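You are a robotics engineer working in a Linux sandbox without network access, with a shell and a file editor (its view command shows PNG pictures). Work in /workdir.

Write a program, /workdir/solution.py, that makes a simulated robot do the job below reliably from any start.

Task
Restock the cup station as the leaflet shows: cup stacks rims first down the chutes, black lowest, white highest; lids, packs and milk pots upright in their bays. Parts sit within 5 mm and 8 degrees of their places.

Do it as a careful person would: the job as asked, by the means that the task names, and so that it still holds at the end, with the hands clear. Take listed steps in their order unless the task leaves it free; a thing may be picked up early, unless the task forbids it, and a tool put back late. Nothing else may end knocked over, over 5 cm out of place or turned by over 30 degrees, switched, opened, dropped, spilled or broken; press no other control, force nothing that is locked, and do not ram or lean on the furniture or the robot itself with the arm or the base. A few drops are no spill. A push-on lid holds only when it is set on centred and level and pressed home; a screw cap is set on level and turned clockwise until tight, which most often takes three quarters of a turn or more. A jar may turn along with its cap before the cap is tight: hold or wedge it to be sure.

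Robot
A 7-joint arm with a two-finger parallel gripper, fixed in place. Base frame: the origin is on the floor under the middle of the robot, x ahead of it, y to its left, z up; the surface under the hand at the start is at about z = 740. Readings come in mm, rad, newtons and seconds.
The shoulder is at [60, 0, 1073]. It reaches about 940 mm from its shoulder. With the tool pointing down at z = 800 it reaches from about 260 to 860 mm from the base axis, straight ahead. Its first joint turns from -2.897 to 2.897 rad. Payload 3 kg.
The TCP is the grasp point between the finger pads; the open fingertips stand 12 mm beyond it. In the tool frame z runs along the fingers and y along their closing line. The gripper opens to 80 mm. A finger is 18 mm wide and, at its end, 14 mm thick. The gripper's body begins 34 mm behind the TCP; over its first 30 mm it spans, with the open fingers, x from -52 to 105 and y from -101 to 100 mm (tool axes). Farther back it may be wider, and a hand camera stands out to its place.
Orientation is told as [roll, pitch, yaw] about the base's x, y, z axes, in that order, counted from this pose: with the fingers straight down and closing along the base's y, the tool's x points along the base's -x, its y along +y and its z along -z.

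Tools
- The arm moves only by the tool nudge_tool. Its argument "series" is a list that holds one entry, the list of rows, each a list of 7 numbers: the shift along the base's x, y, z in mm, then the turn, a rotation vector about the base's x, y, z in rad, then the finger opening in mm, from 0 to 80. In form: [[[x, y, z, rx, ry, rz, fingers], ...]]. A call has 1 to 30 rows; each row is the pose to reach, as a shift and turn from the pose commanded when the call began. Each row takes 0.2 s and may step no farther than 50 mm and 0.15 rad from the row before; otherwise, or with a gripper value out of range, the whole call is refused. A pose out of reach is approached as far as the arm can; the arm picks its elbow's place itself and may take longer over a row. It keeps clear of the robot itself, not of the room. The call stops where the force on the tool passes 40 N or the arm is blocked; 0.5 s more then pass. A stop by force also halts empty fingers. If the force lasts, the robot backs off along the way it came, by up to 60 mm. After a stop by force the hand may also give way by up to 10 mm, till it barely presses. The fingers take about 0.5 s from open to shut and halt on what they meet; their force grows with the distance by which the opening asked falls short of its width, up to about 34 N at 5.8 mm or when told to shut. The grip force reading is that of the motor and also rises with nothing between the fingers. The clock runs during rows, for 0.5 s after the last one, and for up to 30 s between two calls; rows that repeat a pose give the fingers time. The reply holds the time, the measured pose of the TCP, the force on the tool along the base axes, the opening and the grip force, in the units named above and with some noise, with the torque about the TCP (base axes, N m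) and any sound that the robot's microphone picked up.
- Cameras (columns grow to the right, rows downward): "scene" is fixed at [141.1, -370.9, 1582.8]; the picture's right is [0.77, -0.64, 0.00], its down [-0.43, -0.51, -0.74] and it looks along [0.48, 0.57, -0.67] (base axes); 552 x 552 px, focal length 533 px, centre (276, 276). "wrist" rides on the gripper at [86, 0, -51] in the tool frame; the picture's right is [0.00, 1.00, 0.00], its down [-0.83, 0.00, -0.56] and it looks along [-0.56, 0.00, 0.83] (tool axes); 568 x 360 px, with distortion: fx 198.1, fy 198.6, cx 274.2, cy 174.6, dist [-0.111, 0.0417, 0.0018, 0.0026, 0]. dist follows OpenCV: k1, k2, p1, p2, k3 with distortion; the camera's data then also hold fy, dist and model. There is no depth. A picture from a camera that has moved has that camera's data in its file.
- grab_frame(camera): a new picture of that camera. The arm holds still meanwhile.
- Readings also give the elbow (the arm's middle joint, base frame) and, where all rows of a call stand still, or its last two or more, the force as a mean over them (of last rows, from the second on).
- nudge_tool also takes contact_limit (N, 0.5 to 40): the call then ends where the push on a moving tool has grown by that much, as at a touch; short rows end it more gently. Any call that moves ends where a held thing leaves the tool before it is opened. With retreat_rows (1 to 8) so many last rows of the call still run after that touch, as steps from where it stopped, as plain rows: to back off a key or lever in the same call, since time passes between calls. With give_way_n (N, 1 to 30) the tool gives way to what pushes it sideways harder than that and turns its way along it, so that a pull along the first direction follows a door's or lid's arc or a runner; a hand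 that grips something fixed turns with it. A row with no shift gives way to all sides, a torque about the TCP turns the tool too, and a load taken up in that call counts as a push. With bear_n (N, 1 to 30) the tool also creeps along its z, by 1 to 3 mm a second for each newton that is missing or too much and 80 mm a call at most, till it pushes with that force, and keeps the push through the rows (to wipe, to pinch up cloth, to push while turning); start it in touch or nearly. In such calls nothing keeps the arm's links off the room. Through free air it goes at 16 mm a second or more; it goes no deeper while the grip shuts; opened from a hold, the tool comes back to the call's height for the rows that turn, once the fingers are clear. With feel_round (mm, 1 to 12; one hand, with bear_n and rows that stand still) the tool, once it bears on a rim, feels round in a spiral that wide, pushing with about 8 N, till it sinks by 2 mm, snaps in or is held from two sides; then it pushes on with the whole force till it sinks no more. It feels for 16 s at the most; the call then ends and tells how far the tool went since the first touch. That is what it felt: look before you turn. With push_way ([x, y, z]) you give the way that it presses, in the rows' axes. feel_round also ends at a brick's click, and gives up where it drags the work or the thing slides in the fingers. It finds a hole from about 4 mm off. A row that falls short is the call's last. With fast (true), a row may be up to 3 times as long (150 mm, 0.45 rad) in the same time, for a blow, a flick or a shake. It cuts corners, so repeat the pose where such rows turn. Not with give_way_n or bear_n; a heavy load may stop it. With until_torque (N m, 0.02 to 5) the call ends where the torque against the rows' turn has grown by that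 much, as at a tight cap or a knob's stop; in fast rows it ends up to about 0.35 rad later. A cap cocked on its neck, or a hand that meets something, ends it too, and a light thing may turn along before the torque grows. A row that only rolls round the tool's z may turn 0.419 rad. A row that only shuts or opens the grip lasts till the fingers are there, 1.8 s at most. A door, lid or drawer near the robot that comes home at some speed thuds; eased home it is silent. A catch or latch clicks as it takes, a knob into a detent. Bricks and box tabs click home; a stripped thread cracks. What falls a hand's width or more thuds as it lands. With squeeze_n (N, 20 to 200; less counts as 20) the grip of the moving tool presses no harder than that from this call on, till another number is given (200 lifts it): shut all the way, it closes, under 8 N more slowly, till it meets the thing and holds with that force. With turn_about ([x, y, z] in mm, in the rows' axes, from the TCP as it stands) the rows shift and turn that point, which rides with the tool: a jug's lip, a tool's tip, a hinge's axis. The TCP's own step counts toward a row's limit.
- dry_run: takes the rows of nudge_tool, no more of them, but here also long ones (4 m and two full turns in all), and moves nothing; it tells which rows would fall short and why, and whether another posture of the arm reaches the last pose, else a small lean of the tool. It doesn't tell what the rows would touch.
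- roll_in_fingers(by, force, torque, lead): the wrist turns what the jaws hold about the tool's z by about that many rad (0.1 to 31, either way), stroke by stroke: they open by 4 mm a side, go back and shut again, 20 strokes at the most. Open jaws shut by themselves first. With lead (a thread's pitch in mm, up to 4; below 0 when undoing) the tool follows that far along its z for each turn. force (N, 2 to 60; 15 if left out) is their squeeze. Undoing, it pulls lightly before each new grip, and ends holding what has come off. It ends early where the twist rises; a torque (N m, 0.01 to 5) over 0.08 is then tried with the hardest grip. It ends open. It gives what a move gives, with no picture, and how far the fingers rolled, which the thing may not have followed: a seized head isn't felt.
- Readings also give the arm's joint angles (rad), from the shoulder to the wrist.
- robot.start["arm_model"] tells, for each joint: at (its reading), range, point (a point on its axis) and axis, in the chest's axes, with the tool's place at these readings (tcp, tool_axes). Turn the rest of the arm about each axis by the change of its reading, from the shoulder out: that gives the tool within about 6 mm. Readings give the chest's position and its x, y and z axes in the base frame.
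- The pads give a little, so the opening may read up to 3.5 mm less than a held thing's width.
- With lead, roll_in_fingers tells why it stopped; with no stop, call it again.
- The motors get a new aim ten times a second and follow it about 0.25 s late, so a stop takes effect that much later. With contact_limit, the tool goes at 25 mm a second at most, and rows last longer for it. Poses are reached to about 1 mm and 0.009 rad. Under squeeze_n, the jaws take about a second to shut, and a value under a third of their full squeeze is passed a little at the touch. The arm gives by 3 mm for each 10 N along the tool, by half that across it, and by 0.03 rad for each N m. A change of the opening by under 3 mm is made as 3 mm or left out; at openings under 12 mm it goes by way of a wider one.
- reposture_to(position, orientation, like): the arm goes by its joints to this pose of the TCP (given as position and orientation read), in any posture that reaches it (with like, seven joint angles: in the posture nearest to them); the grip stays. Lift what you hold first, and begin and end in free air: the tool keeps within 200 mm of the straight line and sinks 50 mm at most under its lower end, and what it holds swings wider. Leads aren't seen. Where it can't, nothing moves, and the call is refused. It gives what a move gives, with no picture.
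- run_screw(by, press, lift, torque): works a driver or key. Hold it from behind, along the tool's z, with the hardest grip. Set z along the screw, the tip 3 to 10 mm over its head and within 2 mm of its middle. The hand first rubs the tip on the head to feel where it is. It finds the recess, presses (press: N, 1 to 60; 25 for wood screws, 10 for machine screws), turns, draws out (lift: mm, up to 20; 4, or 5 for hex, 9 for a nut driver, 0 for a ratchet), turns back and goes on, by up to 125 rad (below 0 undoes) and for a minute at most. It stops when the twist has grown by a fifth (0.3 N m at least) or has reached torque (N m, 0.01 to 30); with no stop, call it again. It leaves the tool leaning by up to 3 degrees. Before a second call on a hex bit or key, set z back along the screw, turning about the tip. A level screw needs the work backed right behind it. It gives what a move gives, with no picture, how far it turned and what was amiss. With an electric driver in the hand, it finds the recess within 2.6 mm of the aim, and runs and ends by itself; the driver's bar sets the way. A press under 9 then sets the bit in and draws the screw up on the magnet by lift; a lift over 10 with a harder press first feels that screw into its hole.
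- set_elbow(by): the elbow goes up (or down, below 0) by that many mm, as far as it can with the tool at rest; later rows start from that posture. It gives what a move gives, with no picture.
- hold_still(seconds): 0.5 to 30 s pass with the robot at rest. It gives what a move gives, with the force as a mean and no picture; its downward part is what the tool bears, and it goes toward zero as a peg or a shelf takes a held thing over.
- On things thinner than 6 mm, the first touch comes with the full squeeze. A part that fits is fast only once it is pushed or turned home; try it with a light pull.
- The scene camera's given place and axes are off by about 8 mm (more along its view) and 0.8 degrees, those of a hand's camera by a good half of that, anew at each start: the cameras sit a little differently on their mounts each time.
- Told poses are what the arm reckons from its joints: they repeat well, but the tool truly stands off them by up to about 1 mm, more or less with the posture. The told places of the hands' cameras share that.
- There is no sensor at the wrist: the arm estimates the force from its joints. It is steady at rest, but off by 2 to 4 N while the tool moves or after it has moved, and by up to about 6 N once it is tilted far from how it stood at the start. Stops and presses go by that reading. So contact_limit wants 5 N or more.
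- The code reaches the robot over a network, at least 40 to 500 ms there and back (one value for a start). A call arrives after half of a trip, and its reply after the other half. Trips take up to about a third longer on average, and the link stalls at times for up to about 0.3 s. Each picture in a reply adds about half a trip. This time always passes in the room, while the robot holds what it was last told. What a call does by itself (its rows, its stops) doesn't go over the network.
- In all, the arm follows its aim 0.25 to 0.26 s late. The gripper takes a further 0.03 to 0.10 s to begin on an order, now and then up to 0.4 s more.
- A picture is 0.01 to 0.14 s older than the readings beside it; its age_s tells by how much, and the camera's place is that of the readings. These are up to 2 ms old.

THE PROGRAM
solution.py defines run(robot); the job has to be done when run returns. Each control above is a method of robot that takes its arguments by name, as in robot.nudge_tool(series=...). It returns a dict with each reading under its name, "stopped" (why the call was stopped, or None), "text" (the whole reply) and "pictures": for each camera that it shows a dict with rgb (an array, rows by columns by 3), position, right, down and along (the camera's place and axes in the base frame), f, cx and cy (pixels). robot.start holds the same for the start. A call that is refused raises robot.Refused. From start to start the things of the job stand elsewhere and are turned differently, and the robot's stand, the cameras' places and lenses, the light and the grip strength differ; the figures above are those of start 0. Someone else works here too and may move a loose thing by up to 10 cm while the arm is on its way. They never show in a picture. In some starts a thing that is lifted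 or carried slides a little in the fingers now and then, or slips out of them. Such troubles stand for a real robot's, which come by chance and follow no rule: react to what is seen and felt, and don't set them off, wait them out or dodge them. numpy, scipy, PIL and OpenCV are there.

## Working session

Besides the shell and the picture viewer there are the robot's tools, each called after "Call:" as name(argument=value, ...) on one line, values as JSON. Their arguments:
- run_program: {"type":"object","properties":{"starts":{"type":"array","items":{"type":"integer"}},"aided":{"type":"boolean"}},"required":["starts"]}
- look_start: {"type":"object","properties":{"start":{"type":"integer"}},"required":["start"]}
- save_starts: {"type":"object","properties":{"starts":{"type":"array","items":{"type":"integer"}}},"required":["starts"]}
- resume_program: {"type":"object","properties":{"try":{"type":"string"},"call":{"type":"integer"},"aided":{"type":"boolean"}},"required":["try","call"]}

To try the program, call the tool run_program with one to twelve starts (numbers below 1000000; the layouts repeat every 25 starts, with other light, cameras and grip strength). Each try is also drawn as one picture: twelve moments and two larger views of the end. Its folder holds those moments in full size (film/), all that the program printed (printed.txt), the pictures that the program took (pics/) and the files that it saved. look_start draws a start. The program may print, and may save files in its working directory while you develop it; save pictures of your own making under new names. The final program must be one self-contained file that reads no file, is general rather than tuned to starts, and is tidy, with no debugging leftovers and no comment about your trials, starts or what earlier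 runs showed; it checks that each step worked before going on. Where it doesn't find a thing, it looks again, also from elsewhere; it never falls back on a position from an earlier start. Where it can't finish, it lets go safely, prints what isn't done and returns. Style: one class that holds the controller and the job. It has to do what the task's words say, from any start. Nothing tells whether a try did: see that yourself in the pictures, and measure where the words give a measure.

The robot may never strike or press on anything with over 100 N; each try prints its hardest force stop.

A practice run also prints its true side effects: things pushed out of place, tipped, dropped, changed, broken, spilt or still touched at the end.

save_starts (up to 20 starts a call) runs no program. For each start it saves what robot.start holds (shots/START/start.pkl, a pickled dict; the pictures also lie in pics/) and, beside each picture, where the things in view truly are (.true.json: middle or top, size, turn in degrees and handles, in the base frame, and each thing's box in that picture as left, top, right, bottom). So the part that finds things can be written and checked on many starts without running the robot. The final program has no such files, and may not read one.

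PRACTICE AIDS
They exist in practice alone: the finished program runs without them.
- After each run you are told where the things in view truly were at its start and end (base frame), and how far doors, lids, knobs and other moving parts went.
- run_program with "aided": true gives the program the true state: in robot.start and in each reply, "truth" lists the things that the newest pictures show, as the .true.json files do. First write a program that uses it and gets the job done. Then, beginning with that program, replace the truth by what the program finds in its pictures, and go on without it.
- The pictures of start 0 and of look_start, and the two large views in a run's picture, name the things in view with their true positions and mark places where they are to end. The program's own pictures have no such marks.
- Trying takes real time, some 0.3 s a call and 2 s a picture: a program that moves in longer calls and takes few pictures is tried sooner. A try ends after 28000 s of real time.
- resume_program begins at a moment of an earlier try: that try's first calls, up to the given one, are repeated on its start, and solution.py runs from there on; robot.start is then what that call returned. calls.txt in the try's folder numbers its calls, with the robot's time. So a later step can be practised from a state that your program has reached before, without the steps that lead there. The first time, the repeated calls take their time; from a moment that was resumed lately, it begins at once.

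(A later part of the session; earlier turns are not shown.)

```bash
cd /workdir && ls && cat build.sh && cat dev4.py && wc -l src/*.py && tail -60 solution.py
```

```text
base.py
build.sh
cal.pkl
cal2.pkl
cal5.npy
cal6.npy
col.py
core.py
dev1.py
dev2.py
dev3.py
dev4.py
devbase.py
dn.sh
e1.py
e2.py
e3.py
e4.py
e5.py
e6.py
ed.py
ex1.py
ex2.py
ex3.py
ex4.py
exlib.py
g0.py
kin.py
lf.py
m1.py
mont.py
nt.sh
o1.py
o10.py
o11.py
o12.py
o13.py
o14.py
o15.py
o16.py
o17.py
o2.py
o3.py
o4.py
o5.py
o6.py
o7.py
o8.py
o9.py
off.py
p1.py
p10.py
p11.py
p12.py
p2.py
p3.py
p4.py
p5.py
p6.py
p7.py
p8.py
p9.py
par.sh
pics
q1.py
q10.py
q11.py
q12.py
q2.py
q3.py
q4.py
q5.py
q6.py
q7.py
q8.py
q9.py
r1.py
r2.py
r3.py
r4.py
r5.py
r6.py
r7.py
r8.py
runp1.sh
runs
s1.py
s10.py
s2.py
s3.py
s4.py
s5.py
s6.py
s7.py
s8.py
s9.py
shots
solution.py
src
src_old1
src_old2
start0
t1.py
t2.py
t3.py
t4.py
t5.py
t6.py
t7.py
t8.py
tb.py
tl.py
v
w1.py
w10.py
w11.py
w12.py
w2.py
w3.py
w4.py
w5.py
w6.py
w7.py
w8.py
w9.py
x1.py
x2.py
x3.py
x4.py
x5.py
x6.py
x7.py
z1.py
z2.py
z3.py
z3.sh
z4.py
z5.py
z6.py
#!/bin/bash
# usage: build.sh [dev files...]
cd /workdir; cat src/[a-y]_*.py > core.py
if [ $# -gt 0 ]; then cat core.py "$@" > solution.py; fi
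class Dropper(Logged):
    """lets go of the load at a random point of its way, to practise the recovery"""
    SHARES={'pack':0.45,'cup stack':0.12,'lid stack':0.1,'pot':0.05}; CAP=2600
    def __init__(s,robot):
        super().__init__(robot); s.dice=np.random.default_rng(int(abs(robot.start['position'][0]*10)+time.time())%100000); s.done=set(); s.now=None; s.drops=[]
    def fill(s,slot):
        s.now=[k for k,q in enumerate(s.slots) if q is slot][0]; super().fill(slot)
        if not slot.part: raise RuntimeError(f'slot {s.now} unfilled')
    def travel(s,goal):
        if not s.held or s.now in s.done or not s.errand: return super().travel(goal)
        s.done.add(s.now)
        if s.dice.random()>s.SHARES[s.held.kind.name]: return super().travel(goal)
        stops=[s.joints()]+s.find_route(goal); P=s.forward(np.array(stops))[0][:,:3,3]; L=np.r_[0,np.cumsum(norm(np.diff(P,axis=0),axis=1))]
        d=s.dice.random()*L[-1]; k=np.searchsorted(L,d)-1; f=(d-L[k])/(L[k+1]-L[k])
        for q in stops[1:k+1]: s.swing(q)
        f0=max(0,f-40/(L[k+1]-L[k])); f1=min(1,f+40/(L[k+1]-L[k])); s.swing(stops[k]+(stops[k+1]-stops[k])*f0)
        sh,tu=difference(s.tool(),s.forward((stops[k]+(stops[k+1]-stops[k])*f1)[None])[0][0]); n=max(3,int(norm(tu)/0.14)+1); part=s.held
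        s.opening=min(80,part.gap+14); rows=[[*map(float,np.r_[sh,tu]*(i+1)/n),float(s.opening)] for i in range(n)]
        s.held=None; s.reading=s.robot.nudge_tool(series=[rows]); part.pose=s.tool()@part.hold; s.forget(part)
        s.note('DROP',s.now,part.sort.name,s.at(part.pose)); s.drops.append(s.now)
        raise Setback('dropped')
    def report(s,t):
        s.note('SETBACK',t)
        if 'not done' in str(t): print(t)
    def save(s):
        super().save(); print('drops',s.drops,'unfilled',[k for k,q in enumerate(s.slots) if not q.part])
Job=Dropper
   177 src/a_head.py
   174 src/b_model.py
   196 src/c_cam.py
   138 src/d_arm.py
   172 src/e_path.py
   159 src/f_station.py
   257 src/g_parts.py
    77 src/g_rests.py
   261 src/h_plan.py
   202 src/i_hand.py
   199 src/j_job.py
     4 src/z_run.py
  2016 total
    def take(s,plan):
        part=plan.part; part.nominal=plan.hold; g=inv(plan.hold)@PADS@inv(DOWN); a=Rotation.from_matrix(g[:3,:3]).as_euler('ZYX',degrees=True)
        s.note('TAKE' if s.errand else 'RESCUE',part.sort.name,s.at(part.pose),'room',plan.room,'level',g[2,3],'skew/lean/roll',a,'q',plan.joints)
        return super().take(plan)
    def put(s,slot,plan):
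        s.note('PUT',[k for k,q in enumerate(s.slots) if q is slot],'room',plan.room,'q',plan.joints); return super().put(slot,plan)
    def set_down(s):
        p=s.held; s.note('SET DOWN'); super().set_down(); s.note('  at',s.at(p.pose))
    def drag(s,plan):
        s.note('DRAG',plan.part.sort.name,s.at(plan.part.pose),'room',plan.room,'way',plan.way@s.station[:3,:3]); super().drag(plan); s.note('  dragged',s.reading['wrist_force'],s.reading['text'][:0])
    def seated(s,part,view):
        q=super().seated(part,view)
        if not q: s.note('  unseen',part.sort.name,s.at(part.pose),s.seek([view],s.outline(part),part.pose,part.pose@NEARBY)[0],s.colour_share(part,part.pose,*max(part.sort.patches,key=lambda p:p[0][0,2]),[view]))
        return q
    def slide_station(s,goal):
        s.note('SLIDE',err(s.home,goal)); super().slide_station(goal); s.note('  slid',s.reading['wrist_force'])
    def find_parts(s,views):
        old=list(s.parts); super().find_parts(views); s.found(old)
    def find_on_station(s,sorts):
        old=list(s.parts); s.note('HUNT',[x.name for x in sorts]); v=super().find_on_station(sorts); s.found(old); return v
    def found(s,old):
        s.note('FOUND',len(s.parts),[(p.sort.name,s.at(p.pose).tolist(),round(float(p.score),2),round(float(p.pose[2,2]),1)) for p in s.parts if not any(p is o for o in old)] if old else min([p.score for p in s.parts]+[9]))
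    def report(s,t):
        s.note('SETBACK',t); print(f'[{len(s.log)}]',str(t)[:70],end='; ')
    def save(s):
        pickle.dump(dict(start={k:x for k,x in s.robot.start.items() if k!='pictures'},log=s.log,end=s.state()),open('log.pkl','wb'))
        open('notes.txt','w').write('\n'.join(s.notes)+'\n')
Job=Logged
def run(robot):
    j=Job(robot)
    try: j.restock()
    except Exception as e: j.note('ERR',traceback.format_exc()); print('ERR',repr(e))
    j.save(); print('filled',sum(bool(x.part) for x in j.slots),round(time.time()-j.t0),j.reading['clock'])
class Dropper(Logged):
    """lets go of the load at a random point of its way, to practise the recovery"""
    SHARES={'pack':0.45,'cup stack':0.12,'lid stack':0.1,'pot':0.05}; CAP=2600
    def __init__(s,robot):
        super().__init__(robot); s.dice=np.random.default_rng(int(abs(robot.start['position'][0]*10)+time.time())%100000); s.done=set(); s.now=None; s.drops=[]
    def fill(s,slot):
        s.now=[k for k,q in enumerate(s.slots) if q is slot][0]; super().fill(slot)
        if not slot.part: raise RuntimeError(f'slot {s.now} unfilled')
    def travel(s,goal):
        if not s.held or s.now in s.done or not s.errand: return super().travel(goal)
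        s.done.add(s.now)
        if s.dice.random()>s.SHARES[s.held.kind.name]: return super().travel(goal)
        stops=[s.joints()]+s.find_route(goal); P=s.forward(np.array(stops))[0][:,:3,3]; L=np.r_[0,np.cumsum(norm(np.diff(P,axis=0),axis=1))]
        d=s.dice.random()*L[-1]; k=np.searchsorted(L,d)-1; f=(d-L[k])/(L[k+1]-L[k])
        for q in stops[1:k+1]: s.swing(q)
        f0=max(0,f-40/(L[k+1]-L[k])); f1=min(1,f+40/(L[k+1]-L[k])); s.swing(stops[k]+(stops[k+1]-stops[k])*f0)
        sh,tu=difference(s.tool(),s.forward((stops[k]+(stops[k+1]-stops[k])*f1)[None])[0][0]); n=max(3,int(norm(tu)/0.14)+1); part=s.held
        s.opening=min(80,part.gap+14); rows=[[*map(float,np.r_[sh,tu]*(i+1)/n),float(s.opening)] for i in range(n)]
        s.held=None; s.reading=s.robot.nudge_tool(series=[rows]); part.pose=s.tool()@part.hold; s.forget(part)
        s.note('DROP',s.now,part.sort.name,s.at(part.pose)); s.drops.append(s.now)
        raise Setback('dropped')
    def report(s,t):
        s.note('SETBACK',t)
        if 'not done' in str(t): print(t)
    def save(s):
        super().save(); print('drops',s.drops,'unfilled',[k for k,q in enumerate(s.slots) if not q.part])
Job=Dropper
```

Call:
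run_program(starts=[112,113,114,115,116,117,118,119,120,121,122,123], aided=true)

```text
start 112: the program ran to its end; ended at 545 s after 258 calls; force stops 0; side effects: rs cups b1 on the floor; picture: runs/023_start112/film.png
truly, at the start (base frame, mm): cup station middle [441.0, 371.0, 837.0], turned -45.0 degrees; black espresso cup stack middle [311.0, 612.0, 808.0], turned -35.0 degrees; brown espresso cup stack middle [256.0, 681.0, 808.0], turned 44.0 degrees; white espresso cup stack middle [68.0, 565.0, 808.0], turned 35.0 degrees; black espresso cup stack middle [371.0, 777.0, 808.0], turned -54.0 degrees; brown espresso cup stack middle [153.0, 528.0, 808.0], turned -40.0 degrees; white espresso cup stack middle [184.0, 629.0, 808.0], turned -59.0 degrees; black espresso lid stack middle [630.0, 61.0, 763.0], turned -44.0 degrees; white espresso lid stack middle [565.0, 113.0, 763.0], turned -49.0 degrees; black espresso lid stack middle [543.0, 17.0, 763.0], turned -35.0 degrees; stirrer pack middle [581.0, -72.0, 789.0], turned 79.0 degrees; stirrer pack middle [672.0, -53.0, 789.0], turned -29.0 degrees; sugar pack middle [735.0, 131.0, 789.0], turned 133.0 degrees; sugar pack middle [899.0, 278.0, 789.0], turned 65.0 degrees; coffee pack middle [742.0, 272.0, 789.0], turned -68.0 degrees; coffee pack middle [776.0, 32.0, 789.0], turned -161.0 degrees
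truly, at the end (base frame, mm): cup station middle [441.0, 371.0, 837.0], turned -45.0 degrees; black espresso cup stack middle [278.0, 452.0, 821.0], turned -133.0 degrees; brown espresso cup stack middle [312.0, 486.0, 868.0], turned 45.0 degrees; white espresso cup stack middle [343.0, 522.0, 915.0], turned -69.0 degrees; black espresso cup stack middle [525.0, 206.0, 820.0], turned 160.0 degrees; brown espresso cup stack middle [-83.0, 354.0, 28.0], turned -164.0 degrees; white espresso cup stack middle [184.0, 629.0, 808.0], turned -59.0 degrees; black espresso lid stack middle [630.0, 61.0, 763.0], turned -44.0 degrees; white espresso lid stack middle [565.0, 113.0, 763.0], turned -49.0 degrees; black espresso lid stack middle [543.0, 17.0, 763.0], turned -35.0 degrees; stirrer pack middle [581.0, -72.0, 789.0], turned 79.0 degrees; stirrer pack middle [672.0, -53.0, 789.0], turned -29.0 degrees; sugar pack middle [735.0, 131.0, 789.0], turned 133.0 degrees; sugar pack middle [899.0, 278.0, 789.0], turned 65.0 degrees; coffee pack middle [742.0, 272.0, 789.0], turned -68.0 degrees; coffee pack middle [776.0, 32.0, 789.0], turned -161.0 degrees
ERR RuntimeError('slot 4 unfilled')
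drops [1] unfilled [4, 5, 6, 7, 8, 9, 10, 11, 12, 13, 14, 15, 16, 17, 18]
filled 4 983 544.8

start 113: the program ran to its end; ended at 797 s after 463 calls; force stops 0; side effects: rs cups a1 is still touched; picture: runs/023_start113/film.png
truly, at the start (base frame, mm): cup station middle [490.0, 402.0, 837.0], turned -43.0 degrees; black espresso cup stack middle [296.0, 631.0, 808.0], turned -52.0 degrees; brown espresso cup stack middle [239.0, 733.0, 808.0], turned -66.0 degrees; white espresso cup stack middle [76.0, 580.0, 808.0], turned -44.0 degrees; black espresso cup stack middle [344.0, 754.0, 808.0], turned 106.0 degrees; brown espresso cup stack middle [170.0, 535.0, 808.0], turned -66.0 degrees; white espresso cup stack middle [181.0, 663.0, 808.0], turned -31.0 degrees; black espresso lid stack middle [644.0, 16.0, 763.0], turned -52.0 degrees; white espresso lid stack middle [567.0, 112.0, 763.0], turned -45.0 degrees; black espresso lid stack middle [468.0, 97.0, 763.0], turned -44.0 degrees; stirrer pack middle [806.0, 289.0, 789.0], turned 125.0 degrees; stirrer pack middle [771.0, 198.0, 789.0], turned -163.0 degrees; sugar pack middle [715.0, 237.0, 789.0], turned -52.0 degrees; sugar pack middle [716.0, 65.0, 789.0], turned -88.0 degrees; coffee pack middle [569.0, -39.0, 789.0], turned -57.0 degrees; coffee pack middle [849.0, 91.0, 789.0], turned -140.0 degrees
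truly, at the end (base frame, mm): cup station middle [490.0, 402.0, 837.0], turned -43.0 degrees; black espresso cup stack middle [323.0, 480.0, 820.0], turned -118.0 degrees; brown espresso cup stack middle [391.0, 308.0, 768.0], turned 82.0 degrees; white espresso cup stack middle [389.0, 548.0, 915.0], turned -149.0 degrees; black espresso cup stack middle [578.0, 239.0, 821.0], turned -12.0 degrees; brown espresso cup stack middle [357.0, 514.0, 868.0], turned -76.0 degrees; white espresso cup stack middle [181.0, 663.0, 808.0], turned -31.0 degrees; black espresso lid stack middle [644.0, 16.0, 763.0], turned -52.0 degrees; white espresso lid stack middle [567.0, 112.0, 763.0], turned -45.0 degrees; black espresso lid stack middle [468.0, 97.0, 763.0], turned -44.0 degrees; stirrer pack middle [806.0, 289.0, 789.0], turned 125.0 degrees; stirrer pack middle [771.0, 198.0, 789.0], turned -163.0 degrees; sugar pack middle [715.0, 237.0, 789.0], turned -52.0 degrees; sugar pack middle [716.0, 65.0, 789.0], turned -88.0 degrees; coffee pack middle [569.0, -39.0, 789.0], turned -57.0 degrees; coffee pack middle [849.0, 91.0, 789.0], turned -140.0 degrees
solution.py:1958: UserWarning: Gimbal lock detected. Setting third angle to zero since it is not possible to uniquely determine all angles.
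  self.fetch(slot)
ERR RuntimeError('slot 4 unfilled')
drops [4] unfilled [4, 5, 6, 7, 8, 9, 10, 11, 12, 13, 14, 15, 16, 17, 18]
filled 4 1178 796.7

start 114: the program ran to its end; ended at 1005 s after 487 calls; force stops 2, the hardest at 46 N; side effects: rs pack is still touched; rs pack does not stay where it was left; picture: runs/023_start114/film.png
truly, at the start (base frame, mm): cup station middle [474.0, 250.0, 837.0], turned -90.0 degrees; black espresso cup stack middle [560.0, 538.0, 808.0], turned -87.0 degrees; brown espresso cup stack middle [683.0, 672.0, 808.0], turned -56.0 degrees; white espresso cup stack middle [360.0, 640.0, 808.0], turned -56.0 degrees; black espresso cup stack middle [645.0, 537.0, 808.0], turned 171.0 degrees; brown espresso cup stack middle [423.0, 521.0, 808.0], turned -88.0 degrees; white espresso cup stack middle [479.0, 618.0, 808.0], turned -103.0 degrees; black espresso lid stack middle [323.0, -165.0, 763.0], turned -165.0 degrees; white espresso lid stack middle [383.0, -71.0, 763.0], turned -95.0 degrees; black espresso lid stack middle [291.0, -71.0, 763.0], turned -74.0 degrees; stirrer pack middle [619.0, -4.0, 789.0], turned -180.0 degrees; stirrer pack middle [452.0, 5.0, 789.0], turned 91.0 degrees; sugar pack middle [642.0, -128.0, 789.0], turned -54.0 degrees; sugar pack middle [509.0, -75.0, 789.0], turned 10.0 degrees; coffee pack middle [276.0, 44.0, 789.0], turned -90.0 degrees; coffee pack middle [480.0, -157.0, 789.0], turned 157.0 degrees
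truly, at the end (base frame, mm): cup station middle [474.0, 250.0, 837.0], turned -90.0 degrees; white espresso cup stack middle [511.0, 76.0, 916.0], turned -65.0 degrees; white espresso cup stack middle [511.0, 423.0, 916.0], turned -74.0 degrees; white espresso lid stack middle [383.0, -71.0, 763.0], turned -95.0 degrees; black espresso lid stack middle [291.0, -71.0, 763.0], turned -74.0 degrees; stirrer pack middle [472.0, 576.0, 790.0], turned -48.0 degrees; sugar pack middle [642.0, -128.0, 789.0], turned -54.0 degrees; sugar pack middle [509.0, -75.0, 789.0], turned 10.0 degrees; coffee pack middle [276.0, 44.0, 789.0], turned -90.0 degrees; milk pot middle [303.0, 558.0, 753.0], turned 1.0 degrees; milk pot middle [307.0, 401.0, 753.0], turned 91.0 degrees; milk pot middle [272.0, 126.0, 753.0], turned -56.0 degrees; milk pot middle [315.0, 228.0, 753.0], turned -106.0 degrees
ERR RuntimeError('slot 6 unfilled')
drops [1, 6] unfilled [6, 7, 8, 9, 10, 11, 12, 13, 14, 15, 16, 17, 18]
filled 6 1249 1005.1

start 115: the program ran to its end; ended at 1909 s after 1103 calls; force stops 0; side effects: none; picture: runs/023_start115/film.png
truly, at the start (base frame, mm): cup station middle [454.0, 461.0, 837.0], turned -53.0 degrees; black espresso cup stack middle [235.0, 642.0, 808.0], turned -48.0 degrees; brown espresso cup stack middle [309.0, 793.0, 808.0], turned -65.0 degrees; white espresso cup stack middle [80.0, 638.0, 808.0], turned -47.0 degrees; black espresso cup stack middle [154.0, 844.0, 808.0], turned -79.0 degrees; brown espresso cup stack middle [158.0, 592.0, 808.0], turned -55.0 degrees; white espresso cup stack middle [159.0, 712.0, 808.0], turned -61.0 degrees; black espresso lid stack middle [650.0, 110.0, 763.0], turned -73.0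 degrees; white espresso lid stack middle [589.0, 176.0, 763.0], turned -46.0 degrees; black espresso lid stack middle [546.0, 80.0, 763.0], turned -51.0 degrees; stirrer pack middle [672.0, 266.0, 789.0], turned -6.0 degrees; stirrer pack middle [447.0, 223.0, 789.0], turned 50.0 degrees; sugar pack middle [857.0, 245.0, 789.0], turned -92.0 degrees; sugar pack middle [771.0, 336.0, 789.0], turned 12.0 degrees; coffee pack middle [386.0, 260.0, 789.0], turned 86.0 degrees; coffee pack middle [726.0, 57.0, 789.0], turned 39.0 degrees
truly, at the end (base frame, mm): cup station middle [454.0, 461.0, 837.0], turned -53.0 degrees; black espresso cup stack middle [303.0, 564.0, 821.0], turned -118.0 degrees; brown espresso cup stack middle [553.0, 315.0, 868.0], turned 87.0 degrees; white espresso cup stack middle [591.0, 343.0, 915.0], turned -99.0 degrees; black espresso cup stack middle [514.0, 288.0, 821.0], turned 60.0 degrees; brown espresso cup stack middle [339.0, 595.0, 868.0], turned -78.0 degrees; white espresso cup stack middle [378.0, 621.0, 916.0], turned -45.0 degrees; black espresso lid stack middle [481.0, 392.0, 771.0], turned -36.0 degrees; white espresso lid stack middle [436.0, 447.0, 771.0], turned 172.0 degrees; black espresso lid stack middle [394.0, 504.0, 771.0], turned -20.0 degrees; stirrer pack middle [432.0, 553.0, 841.0], turned -52.0 degrees; stirrer pack middle [453.0, 525.0, 841.0], turned 127.0 degrees; sugar pack middle [494.0, 470.0, 841.0], turned -53.0 degrees; sugar pack middle [474.0, 497.0, 841.0], turned 128.0 degrees; coffee pack middle [537.0, 416.0, 841.0], turned -53.0 degrees; coffee pack middle [515.0, 442.0, 841.0], turned -53.0 degrees
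drops [6, 8, 9, 15, 18] unfilled []
filled 19 2008 1908.5

start 116: the program ran to its end; ended at 1866 s after 1047 calls; force stops 0; side effects: none; picture: runs/023_start116/film.png
truly, at the start (base frame, mm): cup station middle [461.0, 407.0, 837.0], turned -44.0 degrees; black espresso cup stack middle [266.0, 583.0, 808.0], turned -36.0 degrees; brown espresso cup stack middle [102.0, 698.0, 808.0], turned 28.0 degrees; white espresso cup stack middle [128.0, 438.0, 808.0], turned -38.0 degrees; black espresso cup stack middle [317.0, 687.0, 808.0], turned -113.0 degrees; brown espresso cup stack middle [170.0, 544.0, 808.0], turned -51.0 degrees; white espresso cup stack middle [209.0, 655.0, 808.0], turned -33.0 degrees; black espresso lid stack middle [728.0, 63.0, 763.0], turned -43.0 degrees; white espresso lid stack middle [578.0, 106.0, 763.0], turned -52.0 degrees; black espresso lid stack middle [480.0, 73.0, 763.0], turned -44.0 degrees; stirrer pack middle [585.0, -64.0, 789.0], turned 33.0 degrees; stirrer pack middle [654.0, 137.0, 789.0], turned 62.0 degrees; sugar pack middle [718.0, -26.0, 789.0], turned 43.0 degrees; sugar pack middle [904.0, 209.0, 789.0], turned 96.0 degrees; coffee pack middle [448.0, 214.0, 789.0], turned -132.0 degrees; coffee pack middle [803.0, 252.0, 789.0], turned 35.0 degrees
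truly, at the end (base frame, mm): cup station middle [461.0, 407.0, 837.0], turned -44.0 degrees; black espresso cup stack middle [546.0, 245.0, 821.0], turned -158.0 degrees; brown espresso cup stack middle [580.0, 277.0, 868.0], turned -36.0 degrees; white espresso cup stack middle [363.0, 553.0, 915.0], turned -150.0 degrees; black espresso cup stack middle [297.0, 486.0, 821.0], turned 149.0 degrees; brown espresso cup stack middle [328.0, 521.0, 868.0], turned -69.0 degrees; white espresso cup stack middle [612.0, 312.0, 915.0], turned -106.0 degrees; black espresso lid stack middle [728.0, 63.0, 763.0], turned -43.0 degrees; white espresso lid stack middle [578.0, 106.0, 763.0], turned -52.0 degrees; black espresso lid stack middle [480.0, 73.0, 763.0], turned -44.0 degrees; stirrer pack middle [451.0, 470.0, 841.0], turned 136.0 degrees; stirrer pack middle [426.0, 495.0, 841.0], turned 136.0 degrees; sugar pack middle [718.0, -26.0, 789.0], turned 43.0 degrees; sugar pack middle [904.0, 209.0, 789.0], turned 96.0 degrees; coffee pack middle [549.0, 374.0, 841.0], turned 136.0 degrees; coffee pack middle [737.0, 206.0, 754.0], turned 120.0 degrees
ERR RuntimeError('slot 9 unfilled')
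drops [1, 6, 8] unfilled [9, 10, 11, 12, 13, 14, 15, 16, 17, 18]
filled 9 2100 1865.5

start 117: the program ran to its end; ended at 1081 s after 699 calls; force stops 0; side effects: none; picture: runs/023_start117/film.png
truly, at the start (base frame, mm): cup station middle [462.0, 375.0, 837.0], turned -44.0 degrees; black espresso cup stack middle [266.0, 580.0, 808.0], turned 33.0 degrees; brown espresso cup stack middle [315.0, 717.0, 808.0], turned -37.0 degrees; white espresso cup stack middle [111.0, 612.0, 808.0], turned -42.0 degrees; black espresso cup stack middle [235.0, 846.0, 808.0], turned 134.0 degrees; brown espresso cup stack middle [205.0, 497.0, 808.0], turned -54.0 degrees; white espresso cup stack middle [187.0, 688.0, 808.0], turned -61.0 degrees; black espresso lid stack middle [688.0, -33.0, 763.0], turned -92.0 degrees; white espresso lid stack middle [570.0, 103.0, 763.0], turned -45.0 degrees; black espresso lid stack middle [561.0, -12.0, 763.0], turned 66.0 degrees; stirrer pack middle [861.0, 122.0, 789.0], turned 119.0 degrees; stirrer pack middle [811.0, 183.0, 789.0], turned 101.0 degrees; sugar pack middle [717.0, 90.0, 789.0], turned 51.0 degrees; sugar pack middle [660.0, 194.0, 789.0], turned -77.0 degrees; coffee pack middle [903.0, 205.0, 789.0], turned -57.0 degrees; coffee pack middle [791.0, 308.0, 789.0], turned 169.0 degrees
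truly, at the end (base frame, mm): cup station middle [462.0, 375.0, 837.0], turned -44.0 degrees; black espresso cup stack middle [298.0, 455.0, 821.0], turned -29.0 degrees; brown espresso cup stack middle [579.0, 247.0, 868.0], turned -119.0 degrees; white espresso cup stack middle [362.0, 525.0, 915.0], turned -129.0 degrees; black espresso cup stack middle [547.0, 212.0, 821.0], turned -86.0 degrees; brown espresso cup stack middle [333.0, 487.0, 868.0], turned -117.0 degrees; white espresso cup stack middle [611.0, 281.0, 915.0], turned -148.0 degrees; black espresso lid stack middle [688.0, -33.0, 763.0], turned -92.0 degrees; white espresso lid stack middle [570.0, 103.0, 763.0], turned -45.0 degrees; black espresso lid stack middle [561.0, -12.0, 763.0], turned 66.0 degrees; stirrer pack middle [452.0, 438.0, 841.0], turned 136.0 degrees; stirrer pack middle [427.0, 462.0, 841.0], turned 136.0 degrees; sugar pack middle [477.0, 414.0, 841.0], turned 136.0 degrees; sugar pack middle [346.0, 247.0, 762.0], turned -93.0 degrees; coffee pack middle [525.0, 365.0, 841.0], turned -45.0 degrees; coffee pack middle [551.0, 341.0, 841.0], turned -45.0 degrees
ERR RuntimeError('slot 11 unfilled')
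drops [6, 8, 11] unfilled [11, 12, 13, 14, 15, 16, 17, 18]
filled 11 1588 1080.6

start 118: the program ran to its end; ended at 1291 s after 881 calls; force stops 0; side effects: none; picture: runs/023_start118/film.png
truly, at the start (base frame, mm): cup station middle [473.0, 151.0, 837.0], turned -91.0 degrees; black espresso cup stack middle [498.0, 420.0, 808.0], turned -89.0 degrees; brown espresso cup stack middle [599.0, 558.0, 808.0], turned -108.0 degrees; white espresso cup stack middle [319.0, 511.0, 808.0], turned 54.0 degrees; black espresso cup stack middle [708.0, 437.0, 808.0], turned 143.0 degrees; brown espresso cup stack middle [407.0, 419.0, 808.0], turned -112.0 degrees; white espresso cup stack middle [511.0, 533.0, 808.0], turned -110.0 degrees; black espresso lid stack middle [417.0, -273.0, 763.0], turned -54.0 degrees; white espresso lid stack middle [445.0, -118.0, 763.0], turned -78.0 degrees; black espresso lid stack middle [350.0, -147.0, 763.0], turned -114.0 degrees; stirrer pack middle [307.0, -256.0, 789.0], turned -145.0 degrees; stirrer pack middle [646.0, -256.0, 789.0], turned 55.0 degrees; sugar pack middle [734.0, -235.0, 789.0], turned -76.0 degrees; sugar pack middle [631.0, 153.0, 789.0], turned -7.0 degrees; coffee pack middle [736.0, -123.0, 789.0], turned 76.0 degrees; coffee pack middle [549.0, -246.0, 789.0], turned -43.0 degrees
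truly, at the end (base frame, mm): cup station middle [473.0, 151.0, 837.0], turned -91.0 degrees; black espresso cup stack middle [418.0, 323.0, 820.0], turned -136.0 degrees; brown espresso cup stack middle [461.0, -23.0, 868.0], turned 115.0 degrees; white espresso cup stack middle [509.0, -25.0, 915.0], turned -15.0 degrees; black espresso cup stack middle [414.0, -24.0, 821.0], turned -3.0 degrees; brown espresso cup stack middle [465.0, 324.0, 868.0], turned 149.0 degrees; white espresso cup stack middle [512.0, 324.0, 916.0], turned -75.0 degrees; black espresso lid stack middle [454.0, 222.0, 771.0], turned -37.0 degrees; white espresso lid stack middle [452.0, 152.0, 771.0], turned -154.0 degrees; black espresso lid stack middle [452.0, 81.0, 771.0], turned 71.0 degrees; stirrer pack middle [513.0, 202.0, 841.0], turned -91.0 degrees; stirrer pack middle [513.0, 238.0, 841.0], turned 89.0 degrees; sugar pack middle [512.0, 167.0, 841.0], turned -91.0 degrees; sugar pack middle [510.0, 133.0, 841.0], turned 89.0 degrees; coffee pack middle [511.0, 98.0, 841.0], turned -90.0 degrees; coffee pack middle [510.0, 64.0, 841.0], turned 89.0 degrees
drops [0] unfilled []
filled 19 1574 1291.1

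start 119: the program did not end by itself; ended at 404 s after 207 calls; force stops 0; side effects: none; picture: runs/023_start119/film.png
truly, at the start (base frame, mm): cup station middle [459.0, 451.0, 837.0], turned -42.0 degrees; black espresso cup stack middle [289.0, 667.0, 808.0], turned -63.0 degrees; brown espresso cup stack middle [244.0, 784.0, 808.0], turned -61.0 degrees; white espresso cup stack middle [105.0, 623.0, 808.0], turned -42.0 degrees; black espresso cup stack middle [358.0, 795.0, 808.0], turned -65.0 degrees; brown espresso cup stack middle [174.0, 553.0, 808.0], turned -46.0 degrees; white espresso cup stack middle [161.0, 703.0, 808.0], turned -48.0 degrees; black espresso lid stack middle [837.0, 161.0, 763.0], turned -148.0 degrees; white espresso lid stack middle [430.0, 199.0, 763.0], turned -23.0 degrees; black espresso lid stack middle [517.0, 132.0, 763.0], turned -76.0 degrees; stirrer pack middle [643.0, 264.0, 789.0], turned -50.0 degrees; stirrer pack middle [731.0, 255.0, 789.0], turned -159.0 degrees; sugar pack middle [729.0, 43.0, 789.0], turned 95.0 degrees; sugar pack middle [893.0, 319.0, 789.0], turned 169.0 degrees; coffee pack middle [683.0, 316.0, 789.0], turned -47.0 degrees; coffee pack middle [814.0, 396.0, 789.0], turned -20.0 degrees
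truly, at the end (base frame, mm): cup station middle [459.0, 451.0, 837.0], turned -42.0 degrees; black espresso cup stack middle [291.0, 526.0, 820.0], turned -151.0 degrees; brown espresso cup stack middle [244.0, 784.0, 808.0], turned -61.0 degrees; white espresso cup stack middle [356.0, 595.0, 915.0], turned -99.0 degrees; black espresso cup stack middle [315.0, 739.0, 808.0], turned -83.0 degrees; brown espresso cup stack middle [323.0, 560.0, 868.0], turned -98.0 degrees; white espresso cup stack middle [161.0, 703.0, 808.0], turned -48.0 degrees; black espresso lid stack middle [837.0, 161.0, 763.0], turned -148.0 degrees; white espresso lid stack middle [430.0, 199.0, 763.0], turned -23.0 degrees; black espresso lid stack middle [517.0, 132.0, 763.0], turned -76.0 degrees; stirrer pack middle [643.0, 264.0, 789.0], turned -50.0 degrees; stirrer pack middle [731.0, 255.0, 789.0], turned -159.0 degrees; sugar pack middle [893.0, 319.0, 789.0], turned 169.0 degrees; coffee pack middle [683.0, 316.0, 789.0], turned -47.0 degrees; coffee pack middle [814.0, 396.0, 789.0], turned -20.0 degrees; milk pot middle [-2.0, 653.0, 753.0], turned -30.0 degrees

start 120: the program ran to its end; ended at 849 s after 458 calls; force stops 0; side effects: rs pack on the floor; picture: runs/023_start120/film.png
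truly, at the start (base frame, mm): cup station middle [589.0, -229.0, 837.0], turned -137.0 degrees; black espresso cup stack middle [789.0, -42.0, 808.0], turned -121.0 degrees; brown espresso cup stack middle [961.0, -70.0, 808.0], turned -119.0 degrees; white espresso cup stack middle [811.0, 101.0, 808.0], turned -81.0 degrees; black espresso cup stack middle [928.0, -180.0, 808.0], turned -161.0 degrees; brown espresso cup stack middle [698.0, 44.0, 808.0], turned -127.0 degrees; white espresso cup stack middle [895.0, 27.0, 808.0], turned -132.0 degrees; black espresso lid stack middle [317.0, -452.0, 763.0], turned 137.0 degrees; white espresso lid stack middle [451.0, -106.0, 763.0], turned 40.0 degrees; black espresso lid stack middle [290.0, -311.0, 763.0], turned 37.0 degrees; stirrer pack middle [455.0, -485.0, 789.0], turned 112.0 degrees; stirrer pack middle [373.0, -614.0, 789.0], turned 21.0 degrees; sugar pack middle [354.0, -535.0, 789.0], turned 179.0 degrees; sugar pack middle [139.0, -441.0, 789.0], turned 175.0 degrees; coffee pack middle [504.0, -528.0, 789.0], turned -128.0 degrees; coffee pack middle [378.0, -401.0, 789.0], turned 81.0 degrees
truly, at the end (base frame, mm): cup station middle [589.0, -229.0, 837.0], turned -137.0 degrees; black espresso cup stack middle [421.0, -306.0, 820.0], turned 121.0 degrees; brown espresso cup stack middle [453.0, -341.0, 868.0], turned 41.0 degrees; white espresso cup stack middle [742.0, -139.0, 915.0], turned -60.0 degrees; black espresso cup stack middle [678.0, -68.0, 821.0], turned -15.0 degrees; brown espresso cup stack middle [708.0, -105.0, 868.0], turned -170.0 degrees; black espresso lid stack middle [317.0, -452.0, 763.0], turned 137.0 degrees; white espresso lid stack middle [451.0, -106.0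, 763.0], turned 40.0 degrees; black espresso lid stack middle [290.0, -311.0, 763.0], turned 37.0 degrees; stirrer pack middle [678.0, -198.0, 841.0], turned 43.0 degrees; stirrer pack middle [272.0, -81.0, 14.0], turned -89.0 degrees; sugar pack middle [139.0, -441.0, 789.0], turned 175.0 degrees; milk pot middle [581.0, 56.0, 753.0], turned 40.0 degrees; milk pot middle [508.0, -21.0, 753.0], turned 171.0 degrees; milk pot middle [332.0, -216.0, 757.0], turned -93.0 degrees; milk pot middle [185.0, -382.0, 753.0], turned -93.0 degrees
ERR RuntimeError('slot 7 unfilled')
drops [5, 6] unfilled [7, 8, 9, 10, 11, 12, 13, 14, 15, 16, 17, 18]
filled 7 1571 848.2

start 121: the program ran to its end; ended at 2285 s after 1375 calls; force stops 0; side effects: none; picture: runs/023_start121/film.png
truly, at the start (base frame, mm): cup station middle [507.0, 259.0, 837.0], turned -93.0 degrees; black espresso cup stack middle [485.0, 525.0, 808.0], turned -90.0 degrees; brown espresso cup stack middle [712.0, 547.0, 808.0], turned 126.0 degrees; white espresso cup stack middle [296.0, 589.0, 808.0], turned -159.0 degrees; black espresso cup stack middle [618.0, 550.0, 808.0], turned -101.0 degrees; brown espresso cup stack middle [404.0, 552.0, 808.0], turned -97.0 degrees; white espresso cup stack middle [480.0, 640.0, 808.0], turned -177.0 degrees; black espresso lid stack middle [322.0, -132.0, 763.0], turned -124.0 degrees; white espresso lid stack middle [399.0, -35.0, 763.0], turned -77.0 degrees; black espresso lid stack middle [305.0, -33.0, 763.0], turned -100.0 degrees; stirrer pack middle [526.0, -85.0, 789.0], turned 172.0 degrees; stirrer pack middle [521.0, -171.0, 789.0], turned -102.0 degrees; sugar pack middle [430.0, -125.0, 789.0], turned 121.0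 degrees; sugar pack middle [622.0, -21.0, 789.0], turned -48.0 degrees; coffee pack middle [583.0, -101.0, 789.0], turned -33.0 degrees; coffee pack middle [692.0, -30.0, 789.0], turned -99.0 degrees
truly, at the end (base frame, mm): cup station middle [507.0, 259.0, 837.0], turned -93.0 degrees; black espresso cup stack middle [460.0, 435.0, 821.0], turned -153.0 degrees; brown espresso cup stack middle [487.0, 85.0, 868.0], turned -12.0 degrees; white espresso cup stack middle [535.0, 86.0, 915.0], turned 112.0 degrees; black espresso cup stack middle [440.0, 88.0, 821.0], turned 172.0 degrees; brown espresso cup stack middle [506.0, 433.0, 868.0], turned -167.0 degrees; white espresso cup stack middle [554.0, 430.0, 915.0], turned -137.0 degrees; black espresso lid stack middle [488.0, 332.0, 771.0], turned 138.0 degrees; white espresso lid stack middle [486.0, 262.0, 771.0], turned 160.0 degrees; black espresso lid stack middle [482.0, 190.0, 771.0], turned 25.0 degrees; stirrer pack middle [547.0, 309.0, 841.0], turned 87.0 degrees; stirrer pack middle [548.0, 343.0, 841.0], turned -93.0 degrees; sugar pack middle [543.0, 240.0, 841.0], turned 87.0 degrees; sugar pack middle [545.0, 274.0, 841.0], turned 87.0 degrees; coffee pack middle [541.0, 171.0, 841.0], turned 87.0 degrees; coffee pack middle [541.0, 205.0, 841.0], turned 87.0 degrees
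drops [4, 6, 7, 9, 10, 11] unfilled []
filled 19 2344 2284.4

start 122: the program ran to its end; ended at 1539 s after 928 calls; force stops 0; side effects: none; picture: runs/023_start122/film.png
truly, at the start (base frame, mm): cup station middle [524.0, 200.0, 837.0], turned -90.0 degrees; black espresso cup stack middle [566.0, 477.0, 808.0], turned -83.0 degrees; brown espresso cup stack middle [712.0, 577.0, 808.0], turned 86.0 degrees; white espresso cup stack middle [355.0, 553.0, 808.0], turned -76.0 degrees; black espresso cup stack middle [692.0, 470.0, 808.0], turned 42.0 degrees; brown espresso cup stack middle [444.0, 478.0, 808.0], turned -80.0 degrees; white espresso cup stack middle [604.0, 559.0, 808.0], turned -104.0 degrees; black espresso lid stack middle [392.0, -216.0, 763.0], turned -49.0 degrees; white espresso lid stack middle [349.0, 203.0, 763.0], turned 104.0 degrees; black espresso lid stack middle [323.0, -115.0, 763.0], turned 97.0 degrees; stirrer pack middle [659.0, -75.0, 789.0], turned -58.0 degrees; stirrer pack middle [557.0, -291.0, 789.0], turned 178.0 degrees; sugar pack middle [723.0, -76.0, 789.0], turned 21.0 degrees; sugar pack middle [409.0, -71.0, 789.0], turned 108.0 degrees; coffee pack middle [769.0, -247.0, 789.0], turned 69.0 degrees; coffee pack middle [521.0, -214.0, 789.0], turned -122.0 degrees
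truly, at the end (base frame, mm): cup station middle [524.0, 200.0, 837.0], turned -90.0 degrees; black espresso cup stack middle [467.0, 374.0, 821.0], turned -179.0 degrees; brown espresso cup stack middle [514.0, 25.0, 868.0], turned 169.0 degrees; white espresso cup stack middle [562.0, 25.0, 915.0], turned -37.0 degrees; black espresso cup stack middle [467.0, 25.0, 821.0], turned -91.0 degrees; brown espresso cup stack middle [514.0, 374.0, 868.0], turned -137.0 degrees; white espresso cup stack middle [561.0, 372.0, 915.0], turned -75.0 degrees; black espresso lid stack middle [504.0, 272.0, 771.0], turned -168.0 degrees; white espresso lid stack middle [503.0, 200.0, 771.0], turned -104.0 degrees; black espresso lid stack middle [500.0, 130.0, 771.0], turned 33.0 degrees; stirrer pack middle [563.0, 253.0, 841.0], turned -90.0 degrees; stirrer pack middle [562.0, 288.0, 841.0], turned -90.0 degrees; sugar pack middle [563.0, 183.0, 841.0], turned 90.0 degrees; sugar pack middle [562.0, 218.0, 841.0], turned 90.0 degrees; coffee pack middle [562.0, 148.0, 841.0], turned 90.0 degrees; coffee pack middle [562.0, 113.0, 841.0], turned -90.0 degrees
drops [2, 8, 10, 13] unfilled []
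filled 19 1694 1538.4

start 123: the program ran to its end; ended at 1877 s after 1057 calls; force stops 0; side effects: rs pack is still touched; picture: runs/023_start123/film.png
truly, at the start (base frame, mm): cup station middle [502.0, 211.0, 837.0], turned -86.0 degrees; black espresso cup stack middle [479.0, 487.0, 808.0], turned -94.0 degrees; brown espresso cup stack middle [578.0, 646.0, 808.0], turned -127.0 degrees; white espresso cup stack middle [320.0, 560.0, 808.0], turned -12.0 degrees; black espresso cup stack middle [577.0, 500.0, 808.0], turned 28.0 degrees; brown espresso cup stack middle [377.0, 481.0, 808.0], turned -86.0 degrees; white espresso cup stack middle [415.0, 605.0, 808.0], turned -119.0 degrees; black espresso lid stack middle [384.0, -156.0, 763.0], turned -75.0 degrees; white espresso lid stack middle [397.0, -55.0, 763.0], turned -88.0 degrees; black espresso lid stack middle [285.0, -100.0, 763.0], turned -87.0 degrees; stirrer pack middle [302.0, -179.0, 789.0], turned -32.0 degrees; stirrer pack middle [658.0, -146.0, 789.0], turned 180.0 degrees; sugar pack middle [589.0, -55.0, 789.0], turned 140.0 degrees; sugar pack middle [486.0, -86.0, 789.0], turned -36.0 degrees; coffee pack middle [396.0, -263.0, 789.0], turned 136.0 degrees; coffee pack middle [498.0, -155.0, 789.0], turned 67.0 degrees
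truly, at the end (base frame, mm): cup station middle [502.0, 212.0, 837.0], turned -86.0 degrees; black espresso cup stack middle [456.0, 35.0, 820.0], turned 168.0 degrees; brown espresso cup stack middle [502.0, 39.0, 870.0], turned -64.0 degrees; white espresso cup stack middle [551.0, 40.0, 915.0], turned -78.0 degrees; white espresso cup stack middle [528.0, 389.0, 916.0], turned -85.0 degrees; black espresso lid stack middle [384.0, -156.0, 763.0], turned -75.0 degrees; white espresso lid stack middle [397.0, -55.0, 763.0], turned -88.0 degrees; black espresso lid stack middle [285.0, -100.0, 763.0], turned -87.0 degrees; stirrer pack middle [537.0, 265.0, 841.0], turned 94.0 degrees; stirrer pack middle [535.0, 300.0, 841.0], turned -86.0 degrees; sugar pack middle [589.0, -55.0, 789.0], turned 140.0 degrees; sugar pack middle [486.0, -86.0, 789.0], turned -36.0 degrees; coffee pack middle [546.0, 127.0, 841.0], turned -86.0 degrees; coffee pack middle [487.0, 265.0, 783.0], turned -86.0 degrees; milk pot middle [314.0, 356.0, 753.0], turned -149.0 degrees; milk pot middle [318.0, 259.0, 753.0], turned -154.0 degrees
ERR RuntimeError('slot 9 unfilled')
drops [8, 9] unfilled [9, 10, 11, 12, 13, 14, 15, 16, 17, 18]
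filled 9 2101 1877.1
```

```bash
cd /workdir && ls runs/023_start119 && cat runs/023_start119/printed.txt; tail -5 runs/023_start119/calls.txt; cat dn.sh; cat nt.sh; head -40 devbase.py
```

```text
calls.txt
film
film.png
pics
printed.txt
solution.py
203 395.5 s grab_frame
204 398.9 s reposture_to
205 399.2 s grab_frame
206 403.6 s reposture_to
207 403.9 s grab_frame
#!/bin/bash
# dn.sh run a b : condensed notes
grep -v -e '  stat' -e '  load' -e unseen -e faint -e '  width' -e 'FOUND [0-9]* \[\]' /workdir/runs/$1/notes.txt | awk -F'[][]' -v a=$2 -v b=$3 '$2>=a && $2<=b' | sed -e 's/ q \[.*//' -e 's/stopped in row [0-9]*: the force on the tool changed by as much as was aske\?/touch/' -e 's/skew.lean.roll/slr/' -e 's/  */ /g' -e 's/\.0\([],]\)/\1/g' -e 's/ stack//g' -e 's/SETBACK/!/' | cut -c1-120 | uniq
nt () 
{ 
    grep -v -e '  stat' $4 $5 runs/$1/notes.txt | cut -c1-165 | awk -F'[][]' -v a=$2 -v b=$3 '$2>=a && $2<=b'
}


import pickle, time, sys, traceback
np.set_printoptions(precision=1,suppress=True,linewidth=200)
def err(A,B):
    D=inv(A)@B; return np.r_[D[:3,3],Rotation.from_matrix(D[:3,:3]).as_rotvec()/DEG]
class Logged(Restocker):
    def __init__(s,robot):
        s.log=[]; s.notes=[]; s.t0=time.time(); super().__init__(robot)
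    def note(s,*a):
        s.notes.append(f'[{len(s.log)}] '+' '.join(str(round(float(x),2) if isinstance(x,(float,np.floating)) else x) for x in a))
    CAP=3600
    def advance(s,slot):
        if time.time()-s.t0>s.CAP: raise RuntimeError('time cap')
        super().advance(slot)
    def at(s,p): return carry(inv(s.station),[p[:3,3]])[0].round()
    def state(s):
        return dict(mount=s.mount,station=s.station,home=s.home,shelf=s.shelf,lost=[(p.sort.name,p.pose) for p in s.lost],parts=[(p.sort.name,p.pose,[k for k,q in enumerate(s.slots) if q is p.slot],p.hold if p is s.held else None) for p in s.parts])
    def look(s):
        if s.held: s.held.pose=s.tool()@s.held.hold
        r=s.robot.grab_frame(camera="wrist"); p=r['pictures']['wrist']; v=s.view(p); v.truth=r.get('truth'); v.n=len(s.log)
        f=sys._getframe(1); names=[]
        while f and len(names)<4: names.append(f.f_code.co_name); f=f.f_back
        s.log.append(dict(tag=' '.join(names),picture={k:x for k,x in p.items() if k!='rgb'},reading={k:x for k,x in s.reading.items() if k not in('pictures','truth')},truth=r.get('truth'),state=s.state()))
        return v
    def sight_load(s,view,*a,**k):
        q=super().sight_load(view,*a,**k); p=s.held
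        s.note('  load',q,err(PADS,p.hold@inv(p.nominal)@PADS),s.reading['grip_width']); return q
    def fit_station(s,views):
        f,q=super().fit_station(views); s.note('  stat',q,err(s.station,f)[[0,1,2,5]]); return f,q
    def calibrate(s,views):
        q=super().calibrate(views); s.note('CALIBRATE',q); return q
    def presence(s,part,view):
        q=super().presence(part,view)
        if q<0.4: s.note('  faint',part.sort.name,s.at(part.pose),q)
        return q
    def heed(s,r):
        if r['stopped']: s.note('  STOP',r['stopped'][:70],r['wrist_force'],s.at(pose(r['position'])))
        super().heed(r)
    def swing(s,q,stride=1.0):
```

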